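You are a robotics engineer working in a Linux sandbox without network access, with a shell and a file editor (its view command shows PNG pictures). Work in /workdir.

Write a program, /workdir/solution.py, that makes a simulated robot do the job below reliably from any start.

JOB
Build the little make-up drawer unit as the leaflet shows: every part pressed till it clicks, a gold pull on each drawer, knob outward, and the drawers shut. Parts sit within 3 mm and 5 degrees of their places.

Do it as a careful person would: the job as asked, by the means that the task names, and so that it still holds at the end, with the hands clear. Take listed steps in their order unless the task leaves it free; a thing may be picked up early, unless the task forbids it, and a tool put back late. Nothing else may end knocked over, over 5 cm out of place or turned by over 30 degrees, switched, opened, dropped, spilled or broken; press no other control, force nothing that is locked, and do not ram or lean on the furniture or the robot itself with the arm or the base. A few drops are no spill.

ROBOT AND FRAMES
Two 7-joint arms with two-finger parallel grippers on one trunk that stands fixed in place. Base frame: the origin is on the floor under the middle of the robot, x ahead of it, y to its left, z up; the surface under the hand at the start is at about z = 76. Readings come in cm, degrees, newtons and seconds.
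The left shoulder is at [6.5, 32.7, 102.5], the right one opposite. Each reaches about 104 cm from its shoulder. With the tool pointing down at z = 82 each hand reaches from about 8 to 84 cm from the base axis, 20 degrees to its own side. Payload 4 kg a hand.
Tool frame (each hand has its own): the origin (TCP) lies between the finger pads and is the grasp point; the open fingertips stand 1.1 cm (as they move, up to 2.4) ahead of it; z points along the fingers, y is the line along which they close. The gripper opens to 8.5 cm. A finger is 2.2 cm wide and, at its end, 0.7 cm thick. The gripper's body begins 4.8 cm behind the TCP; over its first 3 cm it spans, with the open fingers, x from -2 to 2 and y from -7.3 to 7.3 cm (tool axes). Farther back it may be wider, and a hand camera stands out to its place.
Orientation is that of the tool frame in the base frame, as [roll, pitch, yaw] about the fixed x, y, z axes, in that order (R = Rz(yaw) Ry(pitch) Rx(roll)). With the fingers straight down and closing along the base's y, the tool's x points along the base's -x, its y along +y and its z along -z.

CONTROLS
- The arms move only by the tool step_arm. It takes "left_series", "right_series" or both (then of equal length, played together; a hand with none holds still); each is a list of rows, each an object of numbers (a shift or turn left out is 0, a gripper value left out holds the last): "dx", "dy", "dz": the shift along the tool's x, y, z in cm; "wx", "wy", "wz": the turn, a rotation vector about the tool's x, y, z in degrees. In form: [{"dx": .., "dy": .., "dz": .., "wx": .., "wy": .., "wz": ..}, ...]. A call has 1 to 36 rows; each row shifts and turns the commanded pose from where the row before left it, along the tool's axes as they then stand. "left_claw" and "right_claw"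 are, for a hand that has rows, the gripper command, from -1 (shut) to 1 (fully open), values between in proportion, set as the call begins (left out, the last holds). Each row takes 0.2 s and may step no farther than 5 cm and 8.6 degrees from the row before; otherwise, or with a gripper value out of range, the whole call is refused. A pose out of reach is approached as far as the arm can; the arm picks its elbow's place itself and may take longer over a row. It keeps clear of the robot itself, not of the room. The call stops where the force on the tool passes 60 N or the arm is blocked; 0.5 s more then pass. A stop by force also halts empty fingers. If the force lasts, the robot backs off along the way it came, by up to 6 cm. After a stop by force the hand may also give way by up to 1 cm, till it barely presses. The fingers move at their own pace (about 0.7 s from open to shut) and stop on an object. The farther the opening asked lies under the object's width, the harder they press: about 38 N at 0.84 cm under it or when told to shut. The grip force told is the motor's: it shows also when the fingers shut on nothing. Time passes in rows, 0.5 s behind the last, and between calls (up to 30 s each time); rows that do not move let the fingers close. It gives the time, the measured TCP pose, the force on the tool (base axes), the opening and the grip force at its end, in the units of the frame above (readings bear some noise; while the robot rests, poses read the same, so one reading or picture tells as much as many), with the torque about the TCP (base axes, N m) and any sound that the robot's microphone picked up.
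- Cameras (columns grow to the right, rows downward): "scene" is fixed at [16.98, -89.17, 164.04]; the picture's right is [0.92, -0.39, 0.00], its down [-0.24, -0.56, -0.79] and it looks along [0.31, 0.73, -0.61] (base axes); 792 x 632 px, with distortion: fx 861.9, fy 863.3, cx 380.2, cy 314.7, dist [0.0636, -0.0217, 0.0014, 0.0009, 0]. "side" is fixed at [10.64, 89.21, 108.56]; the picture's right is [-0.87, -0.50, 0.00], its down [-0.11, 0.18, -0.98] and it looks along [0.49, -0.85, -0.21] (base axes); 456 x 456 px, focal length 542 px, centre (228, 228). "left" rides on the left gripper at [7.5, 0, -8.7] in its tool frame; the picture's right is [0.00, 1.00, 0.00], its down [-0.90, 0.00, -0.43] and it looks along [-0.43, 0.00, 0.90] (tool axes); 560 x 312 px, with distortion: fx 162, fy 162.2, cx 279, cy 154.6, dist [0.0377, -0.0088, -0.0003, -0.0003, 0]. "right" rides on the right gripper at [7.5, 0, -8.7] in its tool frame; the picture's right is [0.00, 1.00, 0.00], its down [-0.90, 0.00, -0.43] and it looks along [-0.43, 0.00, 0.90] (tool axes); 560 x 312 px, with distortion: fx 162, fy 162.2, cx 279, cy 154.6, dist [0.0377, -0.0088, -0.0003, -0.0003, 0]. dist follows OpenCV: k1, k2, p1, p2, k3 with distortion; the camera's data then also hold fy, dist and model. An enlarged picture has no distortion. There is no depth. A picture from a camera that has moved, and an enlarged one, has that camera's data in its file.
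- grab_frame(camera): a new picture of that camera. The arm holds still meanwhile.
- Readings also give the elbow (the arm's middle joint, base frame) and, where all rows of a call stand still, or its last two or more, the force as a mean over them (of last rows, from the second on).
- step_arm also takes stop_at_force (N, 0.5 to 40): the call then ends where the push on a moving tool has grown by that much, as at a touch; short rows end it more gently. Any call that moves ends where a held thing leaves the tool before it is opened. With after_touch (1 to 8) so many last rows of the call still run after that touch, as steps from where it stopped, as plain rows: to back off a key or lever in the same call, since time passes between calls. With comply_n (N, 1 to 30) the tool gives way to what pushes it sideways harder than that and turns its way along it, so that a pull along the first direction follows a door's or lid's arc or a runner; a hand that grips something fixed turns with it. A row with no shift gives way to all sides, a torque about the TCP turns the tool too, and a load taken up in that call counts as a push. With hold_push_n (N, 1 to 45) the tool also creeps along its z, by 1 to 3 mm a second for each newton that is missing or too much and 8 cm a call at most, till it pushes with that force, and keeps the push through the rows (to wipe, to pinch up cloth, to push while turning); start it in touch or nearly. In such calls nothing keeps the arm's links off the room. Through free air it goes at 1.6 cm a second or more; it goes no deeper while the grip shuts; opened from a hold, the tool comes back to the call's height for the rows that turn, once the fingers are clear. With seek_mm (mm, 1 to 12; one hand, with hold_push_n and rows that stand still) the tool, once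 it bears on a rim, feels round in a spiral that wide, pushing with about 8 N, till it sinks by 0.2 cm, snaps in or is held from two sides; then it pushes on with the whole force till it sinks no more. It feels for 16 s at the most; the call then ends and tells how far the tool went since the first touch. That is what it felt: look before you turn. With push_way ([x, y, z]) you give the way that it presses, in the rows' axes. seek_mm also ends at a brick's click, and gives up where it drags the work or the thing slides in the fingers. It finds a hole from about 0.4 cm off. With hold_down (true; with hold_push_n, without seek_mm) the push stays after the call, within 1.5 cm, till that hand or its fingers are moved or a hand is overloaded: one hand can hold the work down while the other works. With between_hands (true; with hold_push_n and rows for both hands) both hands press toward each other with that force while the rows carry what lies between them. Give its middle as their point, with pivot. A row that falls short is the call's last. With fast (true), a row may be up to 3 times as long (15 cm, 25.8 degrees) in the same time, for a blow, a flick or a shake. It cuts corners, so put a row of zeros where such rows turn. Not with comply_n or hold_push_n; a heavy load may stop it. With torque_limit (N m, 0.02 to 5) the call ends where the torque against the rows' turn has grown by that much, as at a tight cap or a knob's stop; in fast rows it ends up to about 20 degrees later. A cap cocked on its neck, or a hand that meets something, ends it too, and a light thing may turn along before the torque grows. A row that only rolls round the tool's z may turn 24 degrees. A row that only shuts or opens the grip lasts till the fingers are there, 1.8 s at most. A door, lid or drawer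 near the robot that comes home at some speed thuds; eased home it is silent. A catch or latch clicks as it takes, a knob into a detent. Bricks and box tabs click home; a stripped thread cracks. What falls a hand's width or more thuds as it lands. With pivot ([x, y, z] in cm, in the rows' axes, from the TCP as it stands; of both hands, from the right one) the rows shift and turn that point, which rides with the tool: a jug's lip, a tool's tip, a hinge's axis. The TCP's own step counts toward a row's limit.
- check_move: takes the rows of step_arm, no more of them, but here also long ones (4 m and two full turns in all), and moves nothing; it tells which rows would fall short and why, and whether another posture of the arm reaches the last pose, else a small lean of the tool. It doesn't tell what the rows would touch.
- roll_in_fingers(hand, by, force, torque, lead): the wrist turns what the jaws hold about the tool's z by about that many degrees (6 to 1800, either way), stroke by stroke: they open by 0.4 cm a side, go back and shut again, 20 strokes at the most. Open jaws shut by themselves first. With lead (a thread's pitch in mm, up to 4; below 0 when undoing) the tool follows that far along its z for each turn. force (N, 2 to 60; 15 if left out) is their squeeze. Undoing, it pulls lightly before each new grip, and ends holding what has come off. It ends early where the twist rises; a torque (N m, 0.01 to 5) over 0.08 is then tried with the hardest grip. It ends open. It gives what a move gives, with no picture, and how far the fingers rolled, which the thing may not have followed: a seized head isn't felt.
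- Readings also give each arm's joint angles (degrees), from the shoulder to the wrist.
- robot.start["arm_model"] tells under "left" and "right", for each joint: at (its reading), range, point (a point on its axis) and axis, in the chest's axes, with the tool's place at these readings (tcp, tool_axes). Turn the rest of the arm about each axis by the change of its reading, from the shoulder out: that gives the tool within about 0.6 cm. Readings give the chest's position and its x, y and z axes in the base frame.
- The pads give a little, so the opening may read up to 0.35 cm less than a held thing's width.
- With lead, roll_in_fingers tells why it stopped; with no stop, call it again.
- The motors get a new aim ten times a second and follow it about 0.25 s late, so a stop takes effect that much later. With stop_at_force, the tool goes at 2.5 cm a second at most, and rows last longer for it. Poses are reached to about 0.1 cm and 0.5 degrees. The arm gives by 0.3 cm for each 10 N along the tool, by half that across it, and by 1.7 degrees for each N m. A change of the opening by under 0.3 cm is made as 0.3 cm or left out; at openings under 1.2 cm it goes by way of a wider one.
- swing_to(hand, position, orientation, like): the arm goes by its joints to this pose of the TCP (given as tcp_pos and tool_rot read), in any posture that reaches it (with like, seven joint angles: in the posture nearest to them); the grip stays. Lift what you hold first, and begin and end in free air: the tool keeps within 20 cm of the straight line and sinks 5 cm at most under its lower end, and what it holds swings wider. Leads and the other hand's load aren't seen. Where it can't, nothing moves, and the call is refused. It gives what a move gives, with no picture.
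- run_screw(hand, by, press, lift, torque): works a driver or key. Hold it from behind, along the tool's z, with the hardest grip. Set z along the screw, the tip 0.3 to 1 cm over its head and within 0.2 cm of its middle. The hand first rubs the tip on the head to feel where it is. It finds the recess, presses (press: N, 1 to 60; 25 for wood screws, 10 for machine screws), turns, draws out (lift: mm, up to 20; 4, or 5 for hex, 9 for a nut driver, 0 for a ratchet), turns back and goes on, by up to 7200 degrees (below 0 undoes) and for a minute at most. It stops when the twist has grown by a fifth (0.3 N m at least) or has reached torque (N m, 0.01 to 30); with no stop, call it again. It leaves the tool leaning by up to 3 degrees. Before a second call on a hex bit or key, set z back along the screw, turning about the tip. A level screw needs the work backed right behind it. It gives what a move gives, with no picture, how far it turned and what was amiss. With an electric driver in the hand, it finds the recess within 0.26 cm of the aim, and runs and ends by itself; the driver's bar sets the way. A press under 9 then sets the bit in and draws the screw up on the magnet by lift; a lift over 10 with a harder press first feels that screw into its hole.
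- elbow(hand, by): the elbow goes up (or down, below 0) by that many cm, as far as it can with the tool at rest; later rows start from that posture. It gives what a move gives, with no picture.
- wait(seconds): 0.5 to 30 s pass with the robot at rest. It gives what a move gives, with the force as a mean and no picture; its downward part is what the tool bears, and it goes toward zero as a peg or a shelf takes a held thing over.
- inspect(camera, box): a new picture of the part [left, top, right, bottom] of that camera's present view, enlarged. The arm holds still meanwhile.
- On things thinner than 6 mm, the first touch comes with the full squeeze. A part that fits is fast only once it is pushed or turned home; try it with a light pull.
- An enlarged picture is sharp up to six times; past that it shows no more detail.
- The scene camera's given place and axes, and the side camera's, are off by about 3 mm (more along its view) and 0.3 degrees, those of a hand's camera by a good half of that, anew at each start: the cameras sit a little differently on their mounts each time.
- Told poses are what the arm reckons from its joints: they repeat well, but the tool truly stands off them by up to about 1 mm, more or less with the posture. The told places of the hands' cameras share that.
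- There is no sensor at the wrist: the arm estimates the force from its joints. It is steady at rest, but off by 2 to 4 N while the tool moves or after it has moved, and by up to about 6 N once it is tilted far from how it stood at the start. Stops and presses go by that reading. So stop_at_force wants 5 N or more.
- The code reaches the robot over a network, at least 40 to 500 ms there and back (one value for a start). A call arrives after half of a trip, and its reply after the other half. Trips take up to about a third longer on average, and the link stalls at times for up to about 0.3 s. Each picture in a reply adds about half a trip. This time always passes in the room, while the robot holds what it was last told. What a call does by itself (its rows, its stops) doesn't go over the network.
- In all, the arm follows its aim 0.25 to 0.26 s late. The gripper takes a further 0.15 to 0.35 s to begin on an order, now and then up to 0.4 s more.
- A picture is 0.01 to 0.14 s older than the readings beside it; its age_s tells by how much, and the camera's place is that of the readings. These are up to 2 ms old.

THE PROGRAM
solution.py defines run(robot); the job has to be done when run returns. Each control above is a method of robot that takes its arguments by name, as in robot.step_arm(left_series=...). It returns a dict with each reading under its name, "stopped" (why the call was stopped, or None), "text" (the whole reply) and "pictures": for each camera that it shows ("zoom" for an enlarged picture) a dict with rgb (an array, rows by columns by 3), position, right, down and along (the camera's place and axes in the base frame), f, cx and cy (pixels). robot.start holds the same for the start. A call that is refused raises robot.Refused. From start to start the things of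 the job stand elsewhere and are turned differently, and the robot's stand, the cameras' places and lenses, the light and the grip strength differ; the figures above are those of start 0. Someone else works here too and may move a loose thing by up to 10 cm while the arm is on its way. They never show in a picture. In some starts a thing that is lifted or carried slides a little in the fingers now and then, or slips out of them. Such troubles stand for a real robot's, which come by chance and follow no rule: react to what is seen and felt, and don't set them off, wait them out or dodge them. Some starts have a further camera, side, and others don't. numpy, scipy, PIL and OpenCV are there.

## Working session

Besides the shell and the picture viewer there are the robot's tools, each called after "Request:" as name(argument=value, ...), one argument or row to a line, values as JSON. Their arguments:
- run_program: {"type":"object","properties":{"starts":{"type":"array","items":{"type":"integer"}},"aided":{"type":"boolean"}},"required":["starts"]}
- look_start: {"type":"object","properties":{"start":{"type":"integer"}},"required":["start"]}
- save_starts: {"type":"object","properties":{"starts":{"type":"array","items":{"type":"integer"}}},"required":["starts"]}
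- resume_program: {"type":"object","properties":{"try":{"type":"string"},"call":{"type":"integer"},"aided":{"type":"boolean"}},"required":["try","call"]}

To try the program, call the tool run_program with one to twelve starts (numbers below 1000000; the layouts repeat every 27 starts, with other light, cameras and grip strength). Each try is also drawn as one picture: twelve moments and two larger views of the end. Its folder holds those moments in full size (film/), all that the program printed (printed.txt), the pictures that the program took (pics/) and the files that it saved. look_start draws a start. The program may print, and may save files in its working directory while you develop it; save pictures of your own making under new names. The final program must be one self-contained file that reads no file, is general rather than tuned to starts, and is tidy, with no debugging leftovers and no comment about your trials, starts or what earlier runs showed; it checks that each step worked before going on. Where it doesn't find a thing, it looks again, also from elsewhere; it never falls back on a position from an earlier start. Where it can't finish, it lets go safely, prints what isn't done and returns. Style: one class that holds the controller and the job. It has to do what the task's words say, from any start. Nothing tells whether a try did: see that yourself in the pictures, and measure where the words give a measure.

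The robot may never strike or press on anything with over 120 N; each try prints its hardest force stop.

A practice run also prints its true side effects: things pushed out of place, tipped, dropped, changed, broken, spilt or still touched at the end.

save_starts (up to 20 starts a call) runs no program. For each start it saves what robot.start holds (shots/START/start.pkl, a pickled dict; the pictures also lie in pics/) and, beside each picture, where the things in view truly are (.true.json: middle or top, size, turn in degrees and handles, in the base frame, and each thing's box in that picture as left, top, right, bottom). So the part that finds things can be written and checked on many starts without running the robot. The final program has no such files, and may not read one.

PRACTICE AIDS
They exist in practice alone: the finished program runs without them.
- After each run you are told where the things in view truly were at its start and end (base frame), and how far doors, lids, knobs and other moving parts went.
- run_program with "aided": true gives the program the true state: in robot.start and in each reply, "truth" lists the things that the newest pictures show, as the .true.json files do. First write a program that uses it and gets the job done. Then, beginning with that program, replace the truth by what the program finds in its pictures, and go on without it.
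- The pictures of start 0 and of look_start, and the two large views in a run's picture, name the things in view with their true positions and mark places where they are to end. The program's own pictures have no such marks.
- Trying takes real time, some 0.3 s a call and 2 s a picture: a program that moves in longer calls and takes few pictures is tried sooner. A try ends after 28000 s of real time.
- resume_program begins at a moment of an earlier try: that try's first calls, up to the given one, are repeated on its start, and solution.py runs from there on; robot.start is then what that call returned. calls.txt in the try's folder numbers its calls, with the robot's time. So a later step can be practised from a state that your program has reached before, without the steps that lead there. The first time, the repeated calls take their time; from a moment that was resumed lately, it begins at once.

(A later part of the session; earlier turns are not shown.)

View /workdir/view/a.png

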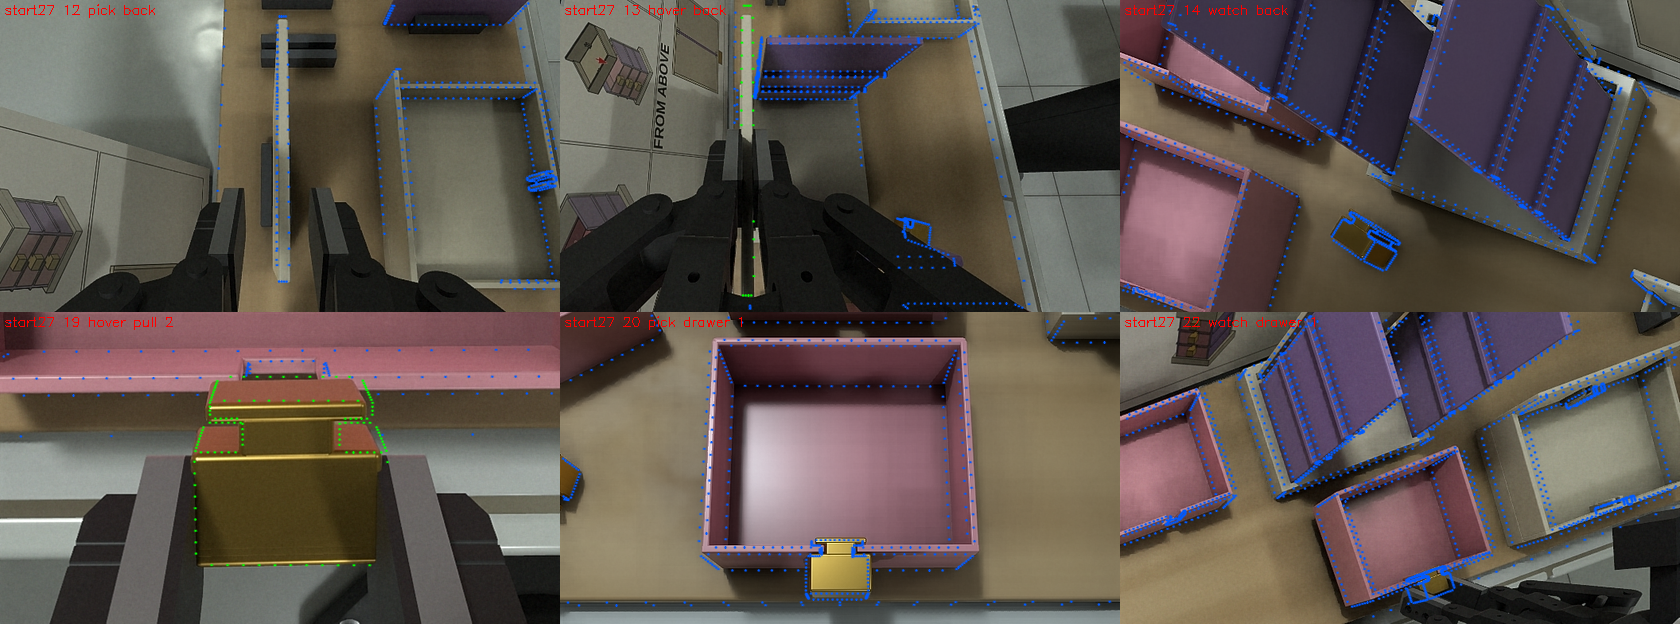

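```bash
cd /workdir && ls . src dev runs && wc -l src/* dev/*.py && cat src/a_geom.py
```

```text
.:
__pycache__
dev
pics
runs
shots
solution.py
src
start0
view

dev:
base.py
e1.py
e2.py
e3.py
lay.py
mk.sh
mock.py
rec.py
shapefit.py
show.py
t1.py
t2.py
tools.py

runs:
003_start0
004_start0
005_start0
006_start4
007_start4
008_start1
008_start11
008_start12
008_start13
008_start14
008_start16
008_start17
008_start18
008_start24
008_start26
008_start3
008_start5
009_start0
009_start19
009_start2
009_start21
009_start22
009_start9
010_start0
010_start19
010_start2
010_start21
010_start9
011_start19
012_start0
012_start21
012_start27
012_start36
012_start48
012_start9

src:
a_geom.py
b_vision.py
d_ctrl.py
  283 src/a_geom.py
  148 src/b_vision.py
  302 src/d_ctrl.py
  101 dev/base.py
   25 dev/e1.py
   69 dev/e2.py
   23 dev/e3.py
   20 dev/lay.py
   45 dev/mock.py
   58 dev/rec.py
   40 dev/shapefit.py
   16 dev/show.py
   14 dev/t1.py
   25 dev/t2.py
   58 dev/tools.py
 1227 total
"""Builds the make-up drawer unit: panels, pulls, drawers, top tray and divider.

Lengths are in cm, angles in degrees, poses are 4 x 4 matrices in the base frame. The frame of a part has
x toward its back, y to its left and z up.
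"""
import itertools
from types import SimpleNamespace as Record

import cv2
import numpy as np
from scipy import ndimage
from scipy.spatial.transform import Rotation


# ---------------------------------------------------------------- poses

def shift(x=0.0, y=0.0, z=0.0):
    pose = np.eye(4)
    pose[:3, 3] = x, y, z
    return pose


def turn(x=0.0, y=0.0, z=0.0):
    """The turn by a rotation vector."""
    pose = np.eye(4)
    pose[:3, :3] = cv2.Rodrigues(np.radians([x, y, z], dtype=float))[0]
    return pose


def inverse(pose):
    return np.linalg.inv(pose)


def place_of(pose):
    return pose[:3, 3]


def rotvec_of(pose):
    return Rotation.from_matrix(pose[:3, :3]).as_rotvec(degrees=True)


def yaw_of(pose):
    return np.degrees(np.arctan2(pose[1, 0] - pose[0, 1], pose[0, 0] + pose[1, 1]))


def tilt_of(pose):
    return np.degrees(np.arccos(np.clip(pose[2, 2], -1, 1)))


def level(pose):
    return shift(*place_of(pose)) @ turn(z=yaw_of(pose))


def carry(pose, points):
    return np.asarray(points, float) @ pose[:3, :3].T + pose[:3, 3]


def gap_between(a, b):
    """The distance and the angle between two poses."""
    return np.linalg.norm(place_of(a) - place_of(b)), np.linalg.norm(rotvec_of(inverse(a) @ b))


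def unit(v):
    return v / np.maximum(np.linalg.norm(v, axis=-1, keepdims=True), 1e-9)


def wrap(angle):
    return (angle + 180) % 360 - 180


DOWN = turn(y=180)
HALF_TURN = turn(z=180)


# ---------------------------------------------------------------- the kit

def mirrored(box):
    """A box (x0, x1, y0, y1, z0, z1) and its mirror image in y."""
    x0, x1, y0, y1, z0, z1 = box
    return [box, (x0, x1, -y1, -y0, z0, z1)]


def corners_of(boxes):
    return np.array([c for box in boxes for c in itertools.product(*np.reshape(box, (3, 2)))])


def clearance(boxes, pose, other_boxes, other_pose):
    """How far two sets of boxes are apart at least; negative where they overlap."""
    first, second = pose[:3, :3].T, other_pose[:3, :3].T
    crossed = np.cross(first[:, None], second).reshape(9, 3)
    axes = np.vstack([first, second, unit(crossed[np.linalg.norm(crossed, axis=1) > 0.02])])
    (middles, radii), (other_middles, other_radii) = (
        (carry(p, b.mean(-1)) @ axes.T, (b[..., 1] - b[..., 0]) @ np.abs(axes @ p[:3, :3]).T / 2)
        for b, p in ((boxes, pose), (other_boxes, other_pose)))
    return (np.abs(middles[:, None] - other_middles) - radii[:, None] - other_radii).max(-1).min()


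def solid(boxes, density=5, bevel=0.06):
    """A union of boxes, with points along its edges and the normals of the two faces that meet there."""
    boxes = np.reshape(boxes, (-1, 3, 2)).astype(float)
    cuts = [np.unique(boxes[:, axis].round(4)) for axis in range(3)]
    middles = np.stack(np.meshgrid(*((c[1:] + c[:-1]) / 2 for c in cuts), indexing='ij'), -1)[..., None, :]
    filled = np.pad(((middles > boxes[..., 0]) & (middles < boxes[..., 1])).all(-1).any(-1), 1)
    rows = []
    for along in range(3):
        a, b = (along + 1) % 3, (along + 2) % 3
        cells = filled.transpose(a, b, along)
        for i, j in itertools.product(range(len(cuts[a])), range(len(cuts[b]))):
            start = 0
            for kind, run in itertools.groupby(map(tuple, cells[i:i + 2, j:j + 2, 1:-1].reshape(4, -1).T)):
                end = start + len(list(run))
                low, high, start = cuts[along][start], cuts[along][end], end
                if sum(kind) not in (1, 3):
                    continue
                convex = sum(kind) == 1
                signs = (1 if convex else -1) * (1 - 2 * np.array(divmod(kind.index(convex), 2)))
                for t in np.linspace(low, high, int(density * np.sqrt(high - low)) + 3)[1:-1]:
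                    axes = np.eye(3)[[a, b, along]]
                    rows.append((np.array([cuts[a][i], cuts[b][j], t]) @ axes, axes[2],
                                 signs[0] * axes[0], signs[1] * axes[1], convex))
    points, tangents, first, second, convex = map(np.array, zip(*rows))
    bounds = np.stack([boxes[..., 0].min(0), boxes[..., 1].max(0)], 1)
    return Record(boxes=boxes, bounds=bounds, corners=corners_of([bounds]), points=points, tangents=tangents,
                  normals=(first, second), convex=convex, bevel=bevel * convex)


def joined(shapes, poses):
    """One shape made of several that are turned by right angles at most."""
    boxes = np.vstack([np.sort(carry(p, s.boxes.transpose(0, 2, 1)).transpose(0, 2, 1)) for s, p in zip(shapes, poses)])
    tangents, first, second = (np.vstack([v @ p[:3, :3].T for v, p in zip(vectors, poses)])
                               for vectors in zip(*((s.tangents, *s.normals) for s in shapes)))
    return Record(boxes=boxes, points=np.vstack([carry(p, s.points) for s, p in zip(shapes, poses)]), tangents=tangents,
                  normals=(first, second), convex=np.concatenate([s.convex for s in shapes]),
                  bevel=np.concatenate([s.bevel for s in shapes]))


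SHAPES = {
    'plinth': solid([(-5.6, 5.6, -7, 7, 0, 0.6), (-5.6, 4.25, -5.45, 5.45, 0.6, 1.6), (-5.6, -5.15, -7, 7, 0.6, 1.6),
                     (3.95, 4.25, -7, 7, 0.6, 1.6), (4.85, 5.6, -7, 7, 0.6, 1.6),
                     *mirrored((-5.6, 5.6, 6.05, 7, 0.6, 1.6))], bevel=0.03),
    'side': solid([(-4.5, 4.5, -0.25, 0.25, 0, 12.2), (-4.5, 4.5, -0.65, 0.65, 4.3, 4.5),
                   (-4.5, 4.5, -0.65, 0.65, 7.8, 8.0)]),
    'back': solid([(-0.25, 0.25, -6, 6, 0, 12.2)]),
    'drawer': solid([(-4.7, 4.7, -5.4, 5.4, 0, 0.3), (4.4, 4.7, -5.4, 5.4, 0, 3), (-4.7, -4.4, -5.4, 5.4, 0, 1.4),
                     *mirrored((-4.7, -4.4, 0.65, 5.4, 0, 3)), *mirrored((-4.7, 4.7, 5.1, 5.4, 0, 3))]),
    'pull': solid([(-1.075, 0.425, -1.2, 1.2, -0.8, 0.8), (0.425, 0.825, -0.6, 0.6, -0.8, 0.8),
                   (0.825, 1.075, -1.0, 1.0, -0.8, 0.8)], density=7),
    'tray': solid([(-5.6, 5.6, -7, 7, 0, 1.3), (-5.6, -5.2, -7, 7, 0, 3.2), (5.2, 5.6, -7, 7, 0, 5.2),
                   *mirrored((-5.6, 5.6, 6.6, 7, 0, 3.2)), *mirrored((-5.2, -4.6, 0.2, 0.5, 0, 3.2)),
                   *mirrored((4.6, 5.2, 0.2, 0.5, 0, 3.2))]),
    'divider': solid([(-5.15, 5.15, -0.15, 0.15, 0, 3.4)]),
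    'rack': solid([(-3.2, 3.2, -1.1, 1.1, 0, 1.6)]),
    'board': solid([(-12.5, 12.5, -40, 40, -0.9, 0)]),
    'table': solid([(-60, 60, -90, 90, -5, 0)], density=0),
    'leaflet': solid([(0, 5, -22, 22, 0, 31)], density=0),
}


def shape_of(name):
    return SHAPES[name.split()[0]]


# ---------------------------------------------------------------- the hand and the arm

CAMERA_MOUNT = np.array([7.5, 0.0, -8.7])
CAMERA_AXES = np.array([[0, 1, 0], [-0.9029, 0, -0.4299], [-0.4299, 0, 0.9029]])
SHOULDERS = {'left': np.array([6.0, 33.0, 102.5]), 'right': np.array([6.0, -33.0, 102.5])}
SIDES = {'left': 1, 'right': -1}
UPPER_ARM, FOREARM, WRIST_TO_TCP, MAX_STRETCH = 42.1, 31.4, 30.95, 72.8
FULL_OPENING = 8.5


def fingertip(opening):
    """How far the fingertips stand ahead of the TCP."""
    return 2.4 - 5.715 + np.sqrt(5.715 ** 2 - (opening / 2 - 0.6) ** 2)


def pad_boxes(opening):
    half, tip = opening / 2, fingertip(opening)
    return mirrored((-1.1, 1.1, half, half + 0.7, tip - 3.75, tip))


def finger_boxes(opening):
    half, tip = opening / 2, fingertip(opening)
    return pad_boxes(opening) + mirrored((-0.8, 0.8, half + 0.7, half + 1.35, tip - 4.2, tip - 0.65))


def body_boxes(opening):
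    half, tip = opening / 2, fingertip(opening)
    return [*mirrored((-1.8, 1.8, half, half + 3.3, tip - 6.2, tip - 3.9)),
            (-2, 2, -6.3 - opening / 8, 6.3 + opening / 8, -9, -4.8), (-3.8, 3.8, -4, 4, -30, -10),
            (-5.4, -2.7, -2.2, 2.2, -12, -8.2), (6.3, 10, -1.4, 1.4, -12.3, -8.2), (3, 7.5, -4.7, 4.7, -17.5, -14.5)]


def hand_boxes(opening):
    return np.reshape(finger_boxes(opening) + body_boxes(opening), (-1, 3, 2))


def pad_outline():
    """The straight edges of the wide open pads, whose ends are rounded."""
    tip = fingertip(FULL_OPENING) - 0.25
    pads = solid(mirrored((-1.1, 1.1, 4.25, 4.93, tip - 3.5, tip)), density=15, bevel=0)
    (x, _, z), (_, across, lengthwise) = pads.points.T, np.abs(pads.tangents.T) > 0.5
    keep = lengthwise & (z < tip - 0.5) & (z > tip - 2.5) | across & (z > tip - 1) & (x > 0)
    return Record(boxes=pads.boxes, points=pads.points[keep], tangents=pads.tangents[keep],
                  normals=[n[keep] for n in pads.normals], convex=pads.convex[keep], bevel=pads.bevel[keep])


def posture(hand, tool):
    """With the elbow up and a little outward: how far the arm is stretched, and the bend and twist of its wrist."""
    axis = tool[:3, 2]
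    arm = place_of(tool) - WRIST_TO_TCP * axis - SHOULDERS[hand]
    stretch = np.linalg.norm(arm)
    length, ahead = min(stretch, UPPER_ARM + FOREARM), unit(arm)
    outward = SIDES[hand] * unit(np.array([-ahead[1], ahead[0], 0]))
    up = unit(np.array([0, 0, 1]) - ahead[2] * ahead)
    part = (length ** 2 + FOREARM ** 2 - UPPER_ARM ** 2) / (2 * length)
    forearm = unit(part * ahead - np.sqrt(max(FOREARM ** 2 - part ** 2, 0)) * (0.94 * up + 0.34 * outward))
    x, y, z = forearm @ tool[:3, :3]
    return stretch, np.degrees(np.arccos(np.clip(z, -1, 1))), np.degrees(np.arctan2(y, x))


def lean_and_heading(tool):
    """A tool's orientation as the lean of its axis from straight down (a rotation vector) and a turn about it."""
    axis = tool[:3, 2]
    lean = unit(np.array([axis[1], -axis[0], 0])) * np.degrees(np.arccos(np.clip(-axis[2], -1, 1)))
    return lean, yaw_of(turn(*-lean) @ tool @ DOWN)


def strain(hand, tool):
    """How awkward a pose is for an arm; infinite where it cannot take it."""
    stretch, bend, twist = posture(hand, tool)
    if not (32 < stretch < MAX_STRETCH and 15 < bend < 112 and abs(twist) < 150):
        return np.inf
    return np.sum(np.maximum([(stretch - 65) / 4, (abs(twist) - 110) / 25, (bend - 95) / 12, (35 - bend) / 12], 0) ** 2)


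def within_reach(hand, tool):
    """The pose, drawn in toward the shoulder as far as need be."""
    arm = place_of(tool) - WRIST_TO_TCP * tool[:3, 2] - SHOULDERS[hand]
    excess = np.linalg.norm(arm[:2]) - np.sqrt(max(MAX_STRETCH ** 2 - arm[2] ** 2, 0))
    return shift(*-max(excess, 0) * unit(arm[:2])) @ tool


# ---------------------------------------------------------------- grasps

def pinches(frame, width, leans, room, cost=0.0):
    """Grasps on a wall whose upper edge runs along the frame's x, with room for the fingertips below that edge."""
    grasps = []
    for lean, flip in itertools.product(leans, (0, 180)):
        sag = np.cos(np.radians(lean)) + 1.1 * abs(np.sin(np.radians(lean)))
        pose = frame @ shift(z=-min(1.0, room - sag)) @ turn(y=lean) @ turn(z=flip) @ DOWN
        grasps.append(Record(pose=pose @ shift(z=1 - fingertip(width)), width=width, cost=cost + (lean / 40) ** 2))
    return grasps


def wall_grasps(walls, offsets, width, room, leans=(0, -15, 15, -30, 30, -45, 45)):
    """Grasps along walls given as (x, y, z, yaw) of the middle of their upper edges."""
    return [grasp for *place, yaw in walls for offset in offsets for grasp in
            pinches(shift(*place) @ turn(z=yaw) @ shift(offset), width, leans, room, (offset / 4) ** 2)]


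def pull_grasps():
    """Grasps on a pull from all sides, across any of its three pairs of faces."""
    pairs = [(shift(-0.85), 2.4, 0.5), (shift(-0.3), 2.4, 0.6), (turn(z=90), 2.15, 0.0), (turn(x=90), 1.6, 0.5)]
    return [Record(pose=frame @ turn(y=angle) @ turn(z=flip) @ DOWN @ shift(z=depth - fingertip(width)), width=width,
                   cost=cost + 2 * (0.55 - depth))
            for frame, width, cost in pairs for angle in range(0, 360, 15) for flip in (0, 180)
            for depth in (0.55, 0.25, -0.05)]


GRASPS = {
    'side': wall_grasps([(0, 0, 12.2, 0)], (0, -1.5, 1.5), 0.5, 3),
    'back': wall_grasps([(0, 0, 12.2, 90)], (0, -1, 1, -2, 2), 0.5, 2.2, range(-60, 61, 10)),
    'divider': wall_grasps([(0, 0, 3.4, 0)], (0, -2, 2), 0.3, 1.6),
    'drawer': wall_grasps([(0, 5.25, 3, 0), (0, -5.25, 3, 0), (4.55, 0, 3, 90), (-4.55, 0, 3, 90)],
                          (0, -2.6, 2.6), 0.3, 2.2),
    'tray': wall_grasps([(0, 6.8, 3.2, 0), (0, -6.8, 3.2, 0)], (0, -2.5, 2.5), 0.4, 1.65)
    + wall_grasps([(-5.4, 0, 3.2, 90)], (-2.4, 2.4), 0.4, 1.65) + wall_grasps([(5.4, 0, 5.2, 90)], (0, -3, 3), 0.4, 1.8),
    'pull': pull_grasps(),
}
KNOB_GRASPS = [Record(pose=shift(-6.3, 0, 2.45) @ turn(y=-lean) @ HALF_TURN @ DOWN @ shift(z=0.6 - fingertip(2.4)), width=2.4,
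                      cost=((lean - 45) / 20) ** 2) for lean in (35, 45, 55)]
```

```bash
cd /workdir && cat src/b_vision.py
```

```text
# ---------------------------------------------------------------- pictures

def view_of(picture, offset=0.0):
    """An enlarged picture, with its camera's place corrected by offset."""
    rgb = picture['rgb']
    red, green, blue = np.log(rgb.astype(np.float32) + 18).transpose(2, 0, 1)
    tones = np.dstack([(red + green + blue) / 3, 1.2 * (red - green), 0.9 * ((red + green) / 2 - blue)])
    return Record(rgb=rgb, tones=cv2.GaussianBlur(tones, (0, 0), 0.6), eye=np.array(picture['position']) + offset,
                  axes=np.array([picture['right'], picture['down'], picture['along']]), f=picture['f'],
                  centre=np.array([picture['cx'], picture['cy']]), size=np.array(rgb.shape[1::-1]), blockers=[])


def project(view, points):
    local = (points - view.eye) @ view.axes.T
    return view.f * local[..., :2] / np.maximum(local[..., 2:], 0.1) + view.centre


def rays_of(view, pixels):
    flat = (np.asarray(pixels, float) - view.centre) / view.f
    return np.concatenate([flat, np.ones_like(flat[..., :1])], -1) @ view.axes


def at_height(view, pixels, z):
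    rays = rays_of(view, pixels)
    return view.eye + rays * (z - view.eye[2]) / np.minimum(rays[..., 2:], -1e-3)


def hidden(points, eye, boxes, pose):
    """Which points the boxes hide from the eye."""
    start = carry(inverse(pose), points)
    way = carry(inverse(pose), eye) - start
    way[np.abs(way) < 1e-9] = 1e-9
    hits = (boxes[None] - start[:, None, :, None]) / way[:, None, :, None]
    enter, leave = hits.min(-1).max(-1), hits.max(-1).min(-1)
    return ((enter < leave) & (leave > 0) & (enter < 1)).any(1)


def seen_edges(view, shape, pose, others=()):
    """The points on a part's rounded edges that a view shows, with their pixels and their normals in the picture."""
    points = carry(pose, shape.points)
    first, second, tangents = (v @ pose[:3, :3].T for v in (*shape.normals, shape.tangents))
    to_eye = unit(view.eye - points)
    pixels = project(view, points)
    facing = np.sum(first * to_eye, 1), np.sum(second * to_eye, 1)
    keep = np.where(shape.convex, np.maximum(*facing), np.minimum(*facing)) > 0
    keep &= ((pixels > 3) & (pixels < view.size - 4)).all(1) & (np.abs(np.sum(tangents * to_eye, 1)) < 0.99)
    for boxes, where in [(shape.boxes, pose), *view.blockers, *others]:
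        if keep.any():
            keep[keep] = ~hidden((points + 0.01 * (first + second))[keep], view.eye, boxes, where)
    across = unit(np.cross(tangents, to_eye))
    across *= np.sign(np.sum(across * (first + second), 1))[:, None]
    bulge = np.where((np.minimum(*facing) < 0)[:, None], across, unit(first + second))
    points = (points + shape.bevel[:, None] * (bulge - first - second))[keep]
    pixels = project(view, points)
    along = unit(project(view, points + 0.01 * tangents[keep]) - pixels)
    return points, pixels, along[:, ::-1] * (1, -1)


def edge_profiles(view, pixels, normals, reach):
    """Along each normal: how strong an edge lies at each whole pixel (0 to 1), and its exact offset."""
    offsets = np.arange(-reach - 3, reach + 4)
    sideways = np.linspace(-3, 3, 5)
    grid = (pixels[:, None, None] + normals[:, None, None] * offsets[:, None]
            + (normals[:, ::-1] * (1, -1))[:, None, None] * sideways[:, None, None]).astype(np.float32)
    grid = grid.reshape(-1, len(offsets), 2)
    strips = cv2.remap(view.tones, grid, None, cv2.INTER_LINEAR, borderMode=cv2.BORDER_REPLICATE)
    strips = strips.reshape(len(pixels), len(sideways), len(offsets), 3)
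    slope = np.linalg.norm(ndimage.gaussian_filter1d(strips.mean(1), 0.7, axis=1, order=1), axis=-1)
    askew = np.linalg.norm(strips[:, 3:].mean(1) - strips[:, :2].mean(1), axis=-1) / 4.5
    before, here, after = slope[:, 2:-4], slope[:, 3:-3], slope[:, 4:-2]
    contrast = np.maximum(here - 1.5 * askew[:, 3:-3] - 0.003, 0) * ((here >= before) & (here > after))
    bend = np.minimum(before - 2 * here + after, -1e-9)
    return contrast / (contrast + 0.02), offsets[3:-3] + np.clip(0.5 * (before - after) / bend, -0.5, 0.5)


def measure_edges(views, shape, pose, pivot, spread, others):
    """Edge profiles about the outline of a part, and how its motion in the pivot's frame shifts that outline."""
    found = []
    for view in views:
        points, pixels, normals = seen_edges(view, shape, pose, others)
        if len(points):
            axes = pivot[:3, :3].T[:, None]
            moves = np.concatenate([axes + 0 * points, np.radians(np.cross(axes, points - place_of(pivot)))])
            slopes = np.sum((project(view, points + 0.01 * moves) - pixels) * normals, -1).T / 0.01
            found.append((view, pixels, normals, slopes, view.f / np.linalg.norm(points - view.eye, axis=1)))
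    if sum(len(f[1]) for f in found) < 12:
        return None
    slopes, scale = (np.concatenate([f[k] for f in found]) for k in (3, 4))
    sway = np.linalg.norm(slopes * spread, axis=1)
    reach = int(np.clip(2.5 * np.percentile(sway, 90) + 5, 6, 120))
    strength, offsets = map(np.vstack, zip(*(edge_profiles(*f[:3], reach) for f in found)))
    return Record(slopes=slopes, strength=strength, offsets=offsets, reach=reach, scale=scale, sway=np.median(sway))


def search_motion(edges, spread, tries):
    """Motions within spread that bring the outline onto edges in the picture, best first, and their scores."""
    draw = np.random.default_rng(0)
    some = draw.permutation(len(edges.slopes))[:220]
    slopes, rows = edges.slopes[some].T, np.arange(len(some))
    motions = draw.uniform(-2, 2, (tries, 6)) * spread
    motions[0] = 0
    for width, kept in ((0.25, 60), (0.12, 20), (0.06, 8)):
        blur = max(1.0, width * edges.sway)
        taps = np.arange(-int(2.5 * blur), int(2.5 * blur) + 1)
        table = np.exp(ndimage.grey_dilation(np.log(edges.strength[some] + 1e-3),
                                             structure=-0.5 * (taps[None] / blur) ** 2))
        columns = np.clip(np.rint(motions @ slopes).astype(int) + edges.reach, 0, 2 * edges.reach)
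        scores = table[rows, columns].mean(1) - 0.002 * np.sum((motions / np.maximum(spread, 1e-9)) ** 2, 1)
        order = np.argsort(-scores)[:kept]
        best = motions[order]
        motions = np.vstack([best, np.repeat(best, tries // (2 * kept), 0)])
        motions[kept:] += draw.normal(0, width, (len(motions) - kept, 6)) * spread
    return best, scores[order]


def polish_motion(edges, motion, gone, spread, widths):
    """Least squares on the nearest edges; gone is the motion made before. Also gives the share of outline found."""
    rows = np.arange(len(edges.slopes))
    prior = np.diag(1 / np.maximum(spread, 1e-4) ** 2)
    for width in widths:
        misses = edges.offsets - (edges.slopes @ motion)[:, None]
        likely = edges.strength * np.exp(-0.5 * (misses / width) ** 2)
        pick = likely.argmax(1)
        weights = likely[rows, pick] / (0.06 * edges.scale + 1) ** 2
        normal = (edges.slopes.T * weights) @ edges.slopes + prior
        motion = motion + np.linalg.solve(normal, (edges.slopes.T * weights) @ misses[rows, pick]
                                          - prior @ (gone + motion))
    near = np.abs(misses) < np.maximum(1.0, 0.04 * edges.scale)[:, None]
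    return motion, np.minimum((edges.strength * near).max(1) / 0.4, 1).mean()


def fit(views, shape, pose, spread, pivot=None, others=(), tries=2000):
    """Fits a part to pictures. It may shift along and turn about the pivot's axes (its own, if none is given) by
    about twice the six numbers in spread. Gives the pose and the share of its outline that the pictures bear out."""
    spread = np.array(spread, float)
    hinge = np.eye(4) if pivot is None else inverse(pose) @ pivot
    gone, share = np.zeros(6), 0.0
    for stage, (span, widths) in enumerate(((1.0, (3, 2, 1.5)), (0.25, (2, 1.5, 1)), (0.0, (1.5, 1, 1, 0.8, 0.8)))):
        edges = measure_edges(views, shape, pose, pose @ hinge, span * spread, others)
        if edges is None:
            return pose, 0.0
        starts = search_motion(edges, span * spread, tries >> stage)[0][:3] if span and tries else [np.zeros(6)]
        motion, share = max((polish_motion(edges, m, gone, spread, widths) for m in starts), key=lambda m: m[1])
        pose = pose @ hinge @ shift(*motion[:3]) @ turn(*motion[3:]) @ inverse(hinge)
        gone += motion
    return pose, share
```

```bash
cd /workdir && cat src/d_ctrl.py
```

```text
# ---------------------------------------------------------------- the job

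SEATS = {'left side': shift(-0.6, 5.75, 0.6), 'right side': shift(-0.6, -5.75, 0.6), 'back': shift(4.55, 0, 0.6),
         'pull': shift(-5.175, 0, 2.2), 'tray': shift(0, 0, 11.9), 'divider': shift(0, 0, 1.3)}
DRAWER_SEATS = [shift(-0.4, 0, z) for z in (1.6, 5.1, 8.6)]
SYMMETRIES = {'side': [np.eye(4), HALF_TURN], 'back': [np.eye(4), HALF_TURN], 'divider': [np.eye(4), HALF_TURN],
              'pull': [np.eye(4), turn(x=180)], 'drawer': [np.eye(4)], 'tray': [np.eye(4)], 'plinth': [np.eye(4)]}
PARKS = {hand: shift(38, 44 * side, 110) @ HALF_TURN @ DOWN for hand, side in SIDES.items()}
STIFFNESS = 14.0
PARK_JOINTS = [-5, 15, -25, 95, 5, 70, -30]


class DrawerUnitBuilder:
    def __init__(self, robot):
        self.robot = robot
        self.readings = dict(robot.start)
        self.lenses = {hand: robot.start['pictures'][hand] for hand in SIDES}
        self.aims = {hand: self.tool(hand) for hand in SIDES}
        self.mounts = {hand: np.zeros(3) for hand in SIDES}
        self.poses = {}
        self.bases = {}
        self.hand = self.load = self.grip = self.grasp = None
        self.heard = ''

    # ------------------------------------------------------------ what is where

    def family(self, name):
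        """A part and all that is fitted to it."""
        return [name] + [m for child, base in self.bases.items() if base == name for m in self.family(child)]

    def put(self, name, pose):
        change = pose @ inverse(self.poses[name])
        for member in self.family(name):
            self.poses[member] = change @ self.poses[member]

    def bodies(self, name=None, pose=None, without=()):
        """Boxes and poses of a part's family as it would be at pose, or else of all things."""
        if name is None:
            return [(shape_of(n).boxes, p) for n, p in self.poses.items() if n not in without]
        change = pose @ inverse(self.poses[name])
        return [(shape_of(n).boxes, change @ self.poses[n]) for n in self.family(name)]

    def room(self, movers, without=()):
        things = self.bodies(without=without)
        return min((clearance(*mover, *thing) for mover in movers for thing in things), default=np.inf)

    # ------------------------------------------------------------ moving

    def call(self, control, **arguments):
        reply = getattr(self.robot, control)(**arguments)
        self.readings.update(reply)
        self.heard += ' '.join(line for line in reply['text'].splitlines() if line.startswith('heard'))
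        if self.load:
            self.put(self.load, self.tool() @ self.grip)
        return reply

    def tool(self, hand=None):
        hand = hand or self.hand
        pose = shift(*self.readings[hand + '_tcp_pos'])
        pose[:3, :3] = Rotation.from_euler('xyz', self.readings[hand + '_tool_rot'], degrees=True).as_matrix()
        return pose

    def force(self):
        return np.array(self.readings[self.hand + '_ft_force'])

    def opening(self):
        return self.readings[self.hand + '_width']

    def path(self, goals, pace=4.0):
        """Poses in short steps through the goals, turning the way round that the wrist allows."""
        poses = [self.aims[self.hand]]
        twist = -SIDES[self.hand] * self.readings[self.hand + '_joint angles'][6]
        for goal in goals:
            start = poses[-1]
            (lean0, heading0), (lean1, heading1) = lean_and_heading(start), lean_and_heading(goal)
            swing, new_twist = wrap(heading1 - heading0), posture(self.hand, goal)[2]
            distance, angle = gap_between(start, goal)
            if angle > 20 or distance > 20:
                swing += 360 * np.round((new_twist - twist - swing) / 360)
                twist = new_twist
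            count = max(1, distance / pace, (abs(swing) + np.linalg.norm(lean1 - lean0)) / 8.4)
            for t in np.linspace(0, 1, int(np.ceil(count)) + 1)[1:]:
                poses.append(within_reach(self.hand, shift(*(place_of(start) * (1 - t) + place_of(goal) * t))
                                          @ turn(*(lean0 * (1 - t) + lean1 * t)) @ turn(z=heading0 + swing * t) @ DOWN))
        return poses

    def move(self, *goals, pace=4.0, opening=None, rest=1, **options):
        """Moves the hand through the goals and lets it settle for rest rows. Tells why it stopped short, if it did."""
        hand = self.hand
        poses = self.path(goals, pace)
        poses += poses[-1:] * rest
        if opening is not None:
            options[hand + '_claw'] = float(np.clip(2 * opening / FULL_OPENING - 1, -1, 1))
        for first in range(0, len(poses) - 1, 36):
            part = poses[first:first + 37]
            steps = [inverse(a) @ b for a, b in zip(part, part[1:])]
            rows = [dict(zip(('dx', 'dy', 'dz', 'wx', 'wy', 'wz'), map(float, [*place_of(s), *rotvec_of(s)])))
                    for s in steps]
            reply = self.call('step_arm', **{hand + '_series': rows}, **options)
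            short = reply['stopped'] or ('out of reach' in reply['text'] and 'out of reach')
            self.aims[hand] = self.tool() if short else part[-1]
            if short:
                return short
        return None

    def resync(self):
        """In free air: takes up any large gap between the pose thought to be commanded and the measured one."""
        distance, angle = gap_between(self.aims[self.hand], self.tool())
        if distance > 0.2 or angle > 1:
            goal, self.aims[self.hand] = self.aims[self.hand], self.tool()
            self.move(goal, pace=1.5, rest=2)

    def creep(self, goals):
        """Goes to each goal in turn and makes up for what the joints' friction left of the step before."""
        lead, twist = np.zeros(3), np.zeros(3)
        for goal in goals:
            trim = shift(*place_of(goal) + lead) @ turn(*twist) @ shift(*-place_of(goal))
            self.move(trim @ goal, pace=0.5, rest=1)
            lead += 0.8 * (place_of(goal) - place_of(self.tool()))
            twist += 0.7 * rotvec_of(goal @ inverse(self.tool()))
            self.note('creep', inverse(self.tool() @ self.grip) @ goal @ self.grip)

    def nudge(self, way, **options):
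        return self.move(shift(*way) @ self.aims[self.hand], **{'pace': 0.4, **options})

    def travel(self, goal, opening=None):
        """Goes up, across and down to a pose, no higher than it takes to clear everything."""
        start = self.aims[self.hand]
        boxes = hand_boxes(max(self.opening(), opening or 0))
        carried = self.family(self.load) if self.load else ()

        def is_clear(tool):
            movers = [(boxes, tool)] + (self.bodies(self.load, tool @ self.grip) if self.load else [])
            return self.room(movers, carried) > 1.5

        for height in np.arange(min(start[2, 3], goal[2, 3]), 125, 2.0):
            ends = [shift(z=max(0, height - end[2, 3])) @ end for end in (start, goal)]
            rise = len(self.path(ends[:1], 2.0))
            if all(map(is_clear, self.path(ends, 2.0)[rise - 1:])):
                break
        short = self.move(*ends, goal, opening=opening, rest=2)
        if short:
            raise RuntimeError(f'the {self.hand} hand was stopped on its way: {short}')

    def park(self):
        hand = self.hand
        self.travel(PARKS[hand])
        self.unwind()

    def unwind(self):
        """Swings the arm to its parking pose, in the posture that leaves its joints the most play."""
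        angles = Rotation.from_matrix(PARKS[self.hand][:3, :3]).as_euler('xyz', degrees=True)
        self.call('swing_to', hand=self.hand, position=place_of(PARKS[self.hand]).tolist(),
                  orientation=angles.tolist(), like=PARK_JOINTS)
        self.aims[self.hand] = PARKS[self.hand]

    def use(self, hand):
        if self.hand not in (None, hand):
            self.park()
        self.hand = hand

    # ------------------------------------------------------------ looking

    def look(self, points, margin=1.0):
        """An enlarged picture from the hand's camera that shows the points with a margin round them."""
        hand, tool, lens = self.hand, self.tool(), self.lenses[self.hand]
        local = (carry(inverse(tool), points) - CAMERA_MOUNT) @ CAMERA_AXES.T
        depth = np.maximum(local[:, 2:], 1.0)
        flat = np.vstack([(local[:, :2] - margin) / depth, (local[:, :2] + margin) / depth]).clip(-2, 2)
        size = np.array(lens['rgb'].shape[1::-1], float)
        pixels = np.clip(lens['f'] * flat + (lens['cx'], lens['cy']), 0, size)
        half = size / 2 * np.clip(np.max(np.ptp(pixels, axis=0) / size), 1 / 6, 1)
        middle = np.clip((pixels.min(0) + pixels.max(0)) / 2, half, size - half)
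        reply = self.call('inspect', camera=hand, box=[float(v) for v in (*(middle - half), *(middle + half))])
        picture = reply['pictures']['zoom']
        view = view_of(picture, tool[:3, :3] @ self.mounts[hand])
        mount = np.eye(4)
        mount[:3, :3] = view.axes.T @ CAMERA_AXES
        view.tool = shift(*picture['position']) @ mount @ shift(*-CAMERA_MOUNT)
        view.blockers = [(hand_boxes(self.opening() + 0.1)[:6] + (-0.05, 0.05), view.tool)]
        return view

    def calibrate(self):
        """Finds how the camera sits on its mount, from where it sees the open fingers."""
        outline = pad_outline()
        view = self.look(carry(self.tool(), outline.points), 0.6)
        view.blockers = []
        pose, share = fit([view], outline, view.tool, (0.2, 0.2, 0.2, 0, 0, 0))
        if share > 0.85:
            self.mounts[self.hand] -= place_of(inverse(view.tool) @ pose)
        return share > 0.85

    def measure(self, name, views, spread, pivot=None):
        """Fits a part to the views, starting from where it is thought to be."""
        members, pose = self.family(name), self.poses[name]
        shape = joined([shape_of(m) for m in members], [inverse(pose) @ self.poses[m] for m in members])
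        return fit(views, shape, pose, spread, pivot, self.bodies(without=members + ['table', 'board', 'leaflet']))

    def outline(self, *names):
        return np.vstack([carry(self.poses[m], shape_of(m).corners) for name in names for m in self.family(name)])

    def look_at(self, *names, margin=1.0):
        return self.look(self.outline(*names), margin)

    # ------------------------------------------------------------ grasping

    def hand_room(self, tool, width, play, extra=(), without=()):
        """The room round the hand as it comes in to a grasp with that much play on either side."""
        movers = [(hand_boxes(width + 2 * play), tool @ shift(z=-back)) for back in (0, 2, 4)]
        movers.append((hand_boxes(width + 0.6), tool))
        return min([self.room(movers, without)] + [clearance(*mover, *body) for mover in movers for body in extra])

    def choose_grasp(self, name, targets, grasps=None, hands=SIDES):
        """The best way to take a part from where it is to one of the targets, or None."""
        kind, pose = name.split()[0], self.poses[name]
        options = []
        for grasp, hand in itertools.product(grasps or GRASPS[kind], hands):
            tool = pose @ grasp.pose
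            cost = grasp.cost + strain(hand, tool) + (1 + tool[2, 2]) * 2 if tool[2, 2] < -0.45 else np.inf
            for target in targets if cost < np.inf else ():
                end = target @ grasp.pose
                total = cost + strain(hand, end) + (1 + end[2, 2]) * 2 + 0.5 * (hand != self.hand)
                if end[2, 2] < -0.45 and total < np.inf:
                    options.append(Record(cost=total, hand=hand, grasp=grasp, target=target))
        best = None
        for option in sorted(options, key=lambda o: o.cost):
            if best and option.cost > best.cost:
                break
            grasp = option.grasp
            rooms = [self.hand_room(pose @ grasp.pose, grasp.width, play) for play in (0.9, 0.55)]
            option.play = 0.9 if rooms[0] > 0.19 else 0.55
            if max(rooms) < 0.05:
                continue
            end_room = self.hand_room(option.target @ grasp.pose, grasp.width, 0.55, self.bodies(name, option.target),
                                      self.family(name))
            option.cost += 20 * max(0, 0.2 - max(rooms)) + 20 * max(0, 0.2 - end_room) + (0.9 - option.play) * 2
            if end_room > 0.05 and (not best or option.cost < best.cost):
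                best = option
        return best

    def pick(self, name, plan):
        grasp = plan.grasp
        self.use(plan.hand)
        self.travel(self.poses[name] @ grasp.pose @ shift(z=-4.5), grasp.width + 2 * plan.play)
        pose, share = self.measure(name, [self.look_at(name)], (0.25, 0.25, 0.1, 0.7, 0.7, 2))
        self.note('pick', name, pose, share)
        self.put(name, pose)
        tool = pose @ grasp.pose
        self.move(tool @ shift(z=-3), tool, pace=1.5, rest=2)
        self.move(opening=0, rest=5)
        self.grasp = grasp
        self.grip = inverse(grasp.pose)
        self.load = name

    def let_go(self):
        width = self.grasp.width
        self.load = None
        self.move(opening=width + 1.1, rest=4)
        self.move(self.aims[self.hand] @ shift(z=-4.5), pace=1.5, rest=2)
        self.resync()

    def set_down(self, target):
        goal = target @ inverse(self.grip)
        self.travel(shift(z=2) @ goal)
        self.move(shift(z=0.4) @ goal, shift(z=-0.15) @ goal, pace=0.5)
        name = self.load
        self.let_go()
        self.put(name, target)

    # ------------------------------------------------------------ pressing

    def press(self, limit, calm):
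        """Presses straight down, harder and harder, till something clicks; then eases off."""
        while 'snap' not in self.heard and (self.force() - calm)[2] < limit:
            self.nudge([*0.03 * (self.force() - calm)[:2], -0.45])
        self.note('pressed', self.force() - calm, self.heard)
        self.move(self.tool(), pace=0.5)
        return 'snap' in self.heard

    def press_in(self, base, seat, depth):
        """With the held part over its seat in base: finds the way in and presses it home."""
        name = self.load
        goal = self.poses[base] @ seat @ inverse(self.grip)
        self.creep([shift(z=depth + above) @ goal for above in (1.2, 0.8, 0.5, 0.25)])
        self.heard, calm = '', self.force()
        self.nudge([0, 0, -0.85], pace=0.3)
        high = self.tool()[2, 3] - goal[2, 3]
        self.note('touch', name, inverse(self.poses[base] @ seat) @ self.poses[name], self.force() - calm)
        if high > depth - 0.3:
            self.move(self.tool(), pace=0.5)
            self.move(rest=10, hold_push_n=15, seek_mm=3, push_way=(-self.tool()[2, :3]).tolist())
            self.aims[self.hand] = shift(z=-max(0, (self.force() - calm)[2]) / STIFFNESS) @ self.tool()
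            high = self.tool()[2, 3] - goal[2, 3]
            self.note('sought', name, inverse(self.poses[base] @ seat) @ self.poses[name], self.force() - calm)
        if high > depth - 0.3 and 'snap' not in self.heard:
            return False
        return self.press(32, calm)

    def note(self, *a):
        pass
```

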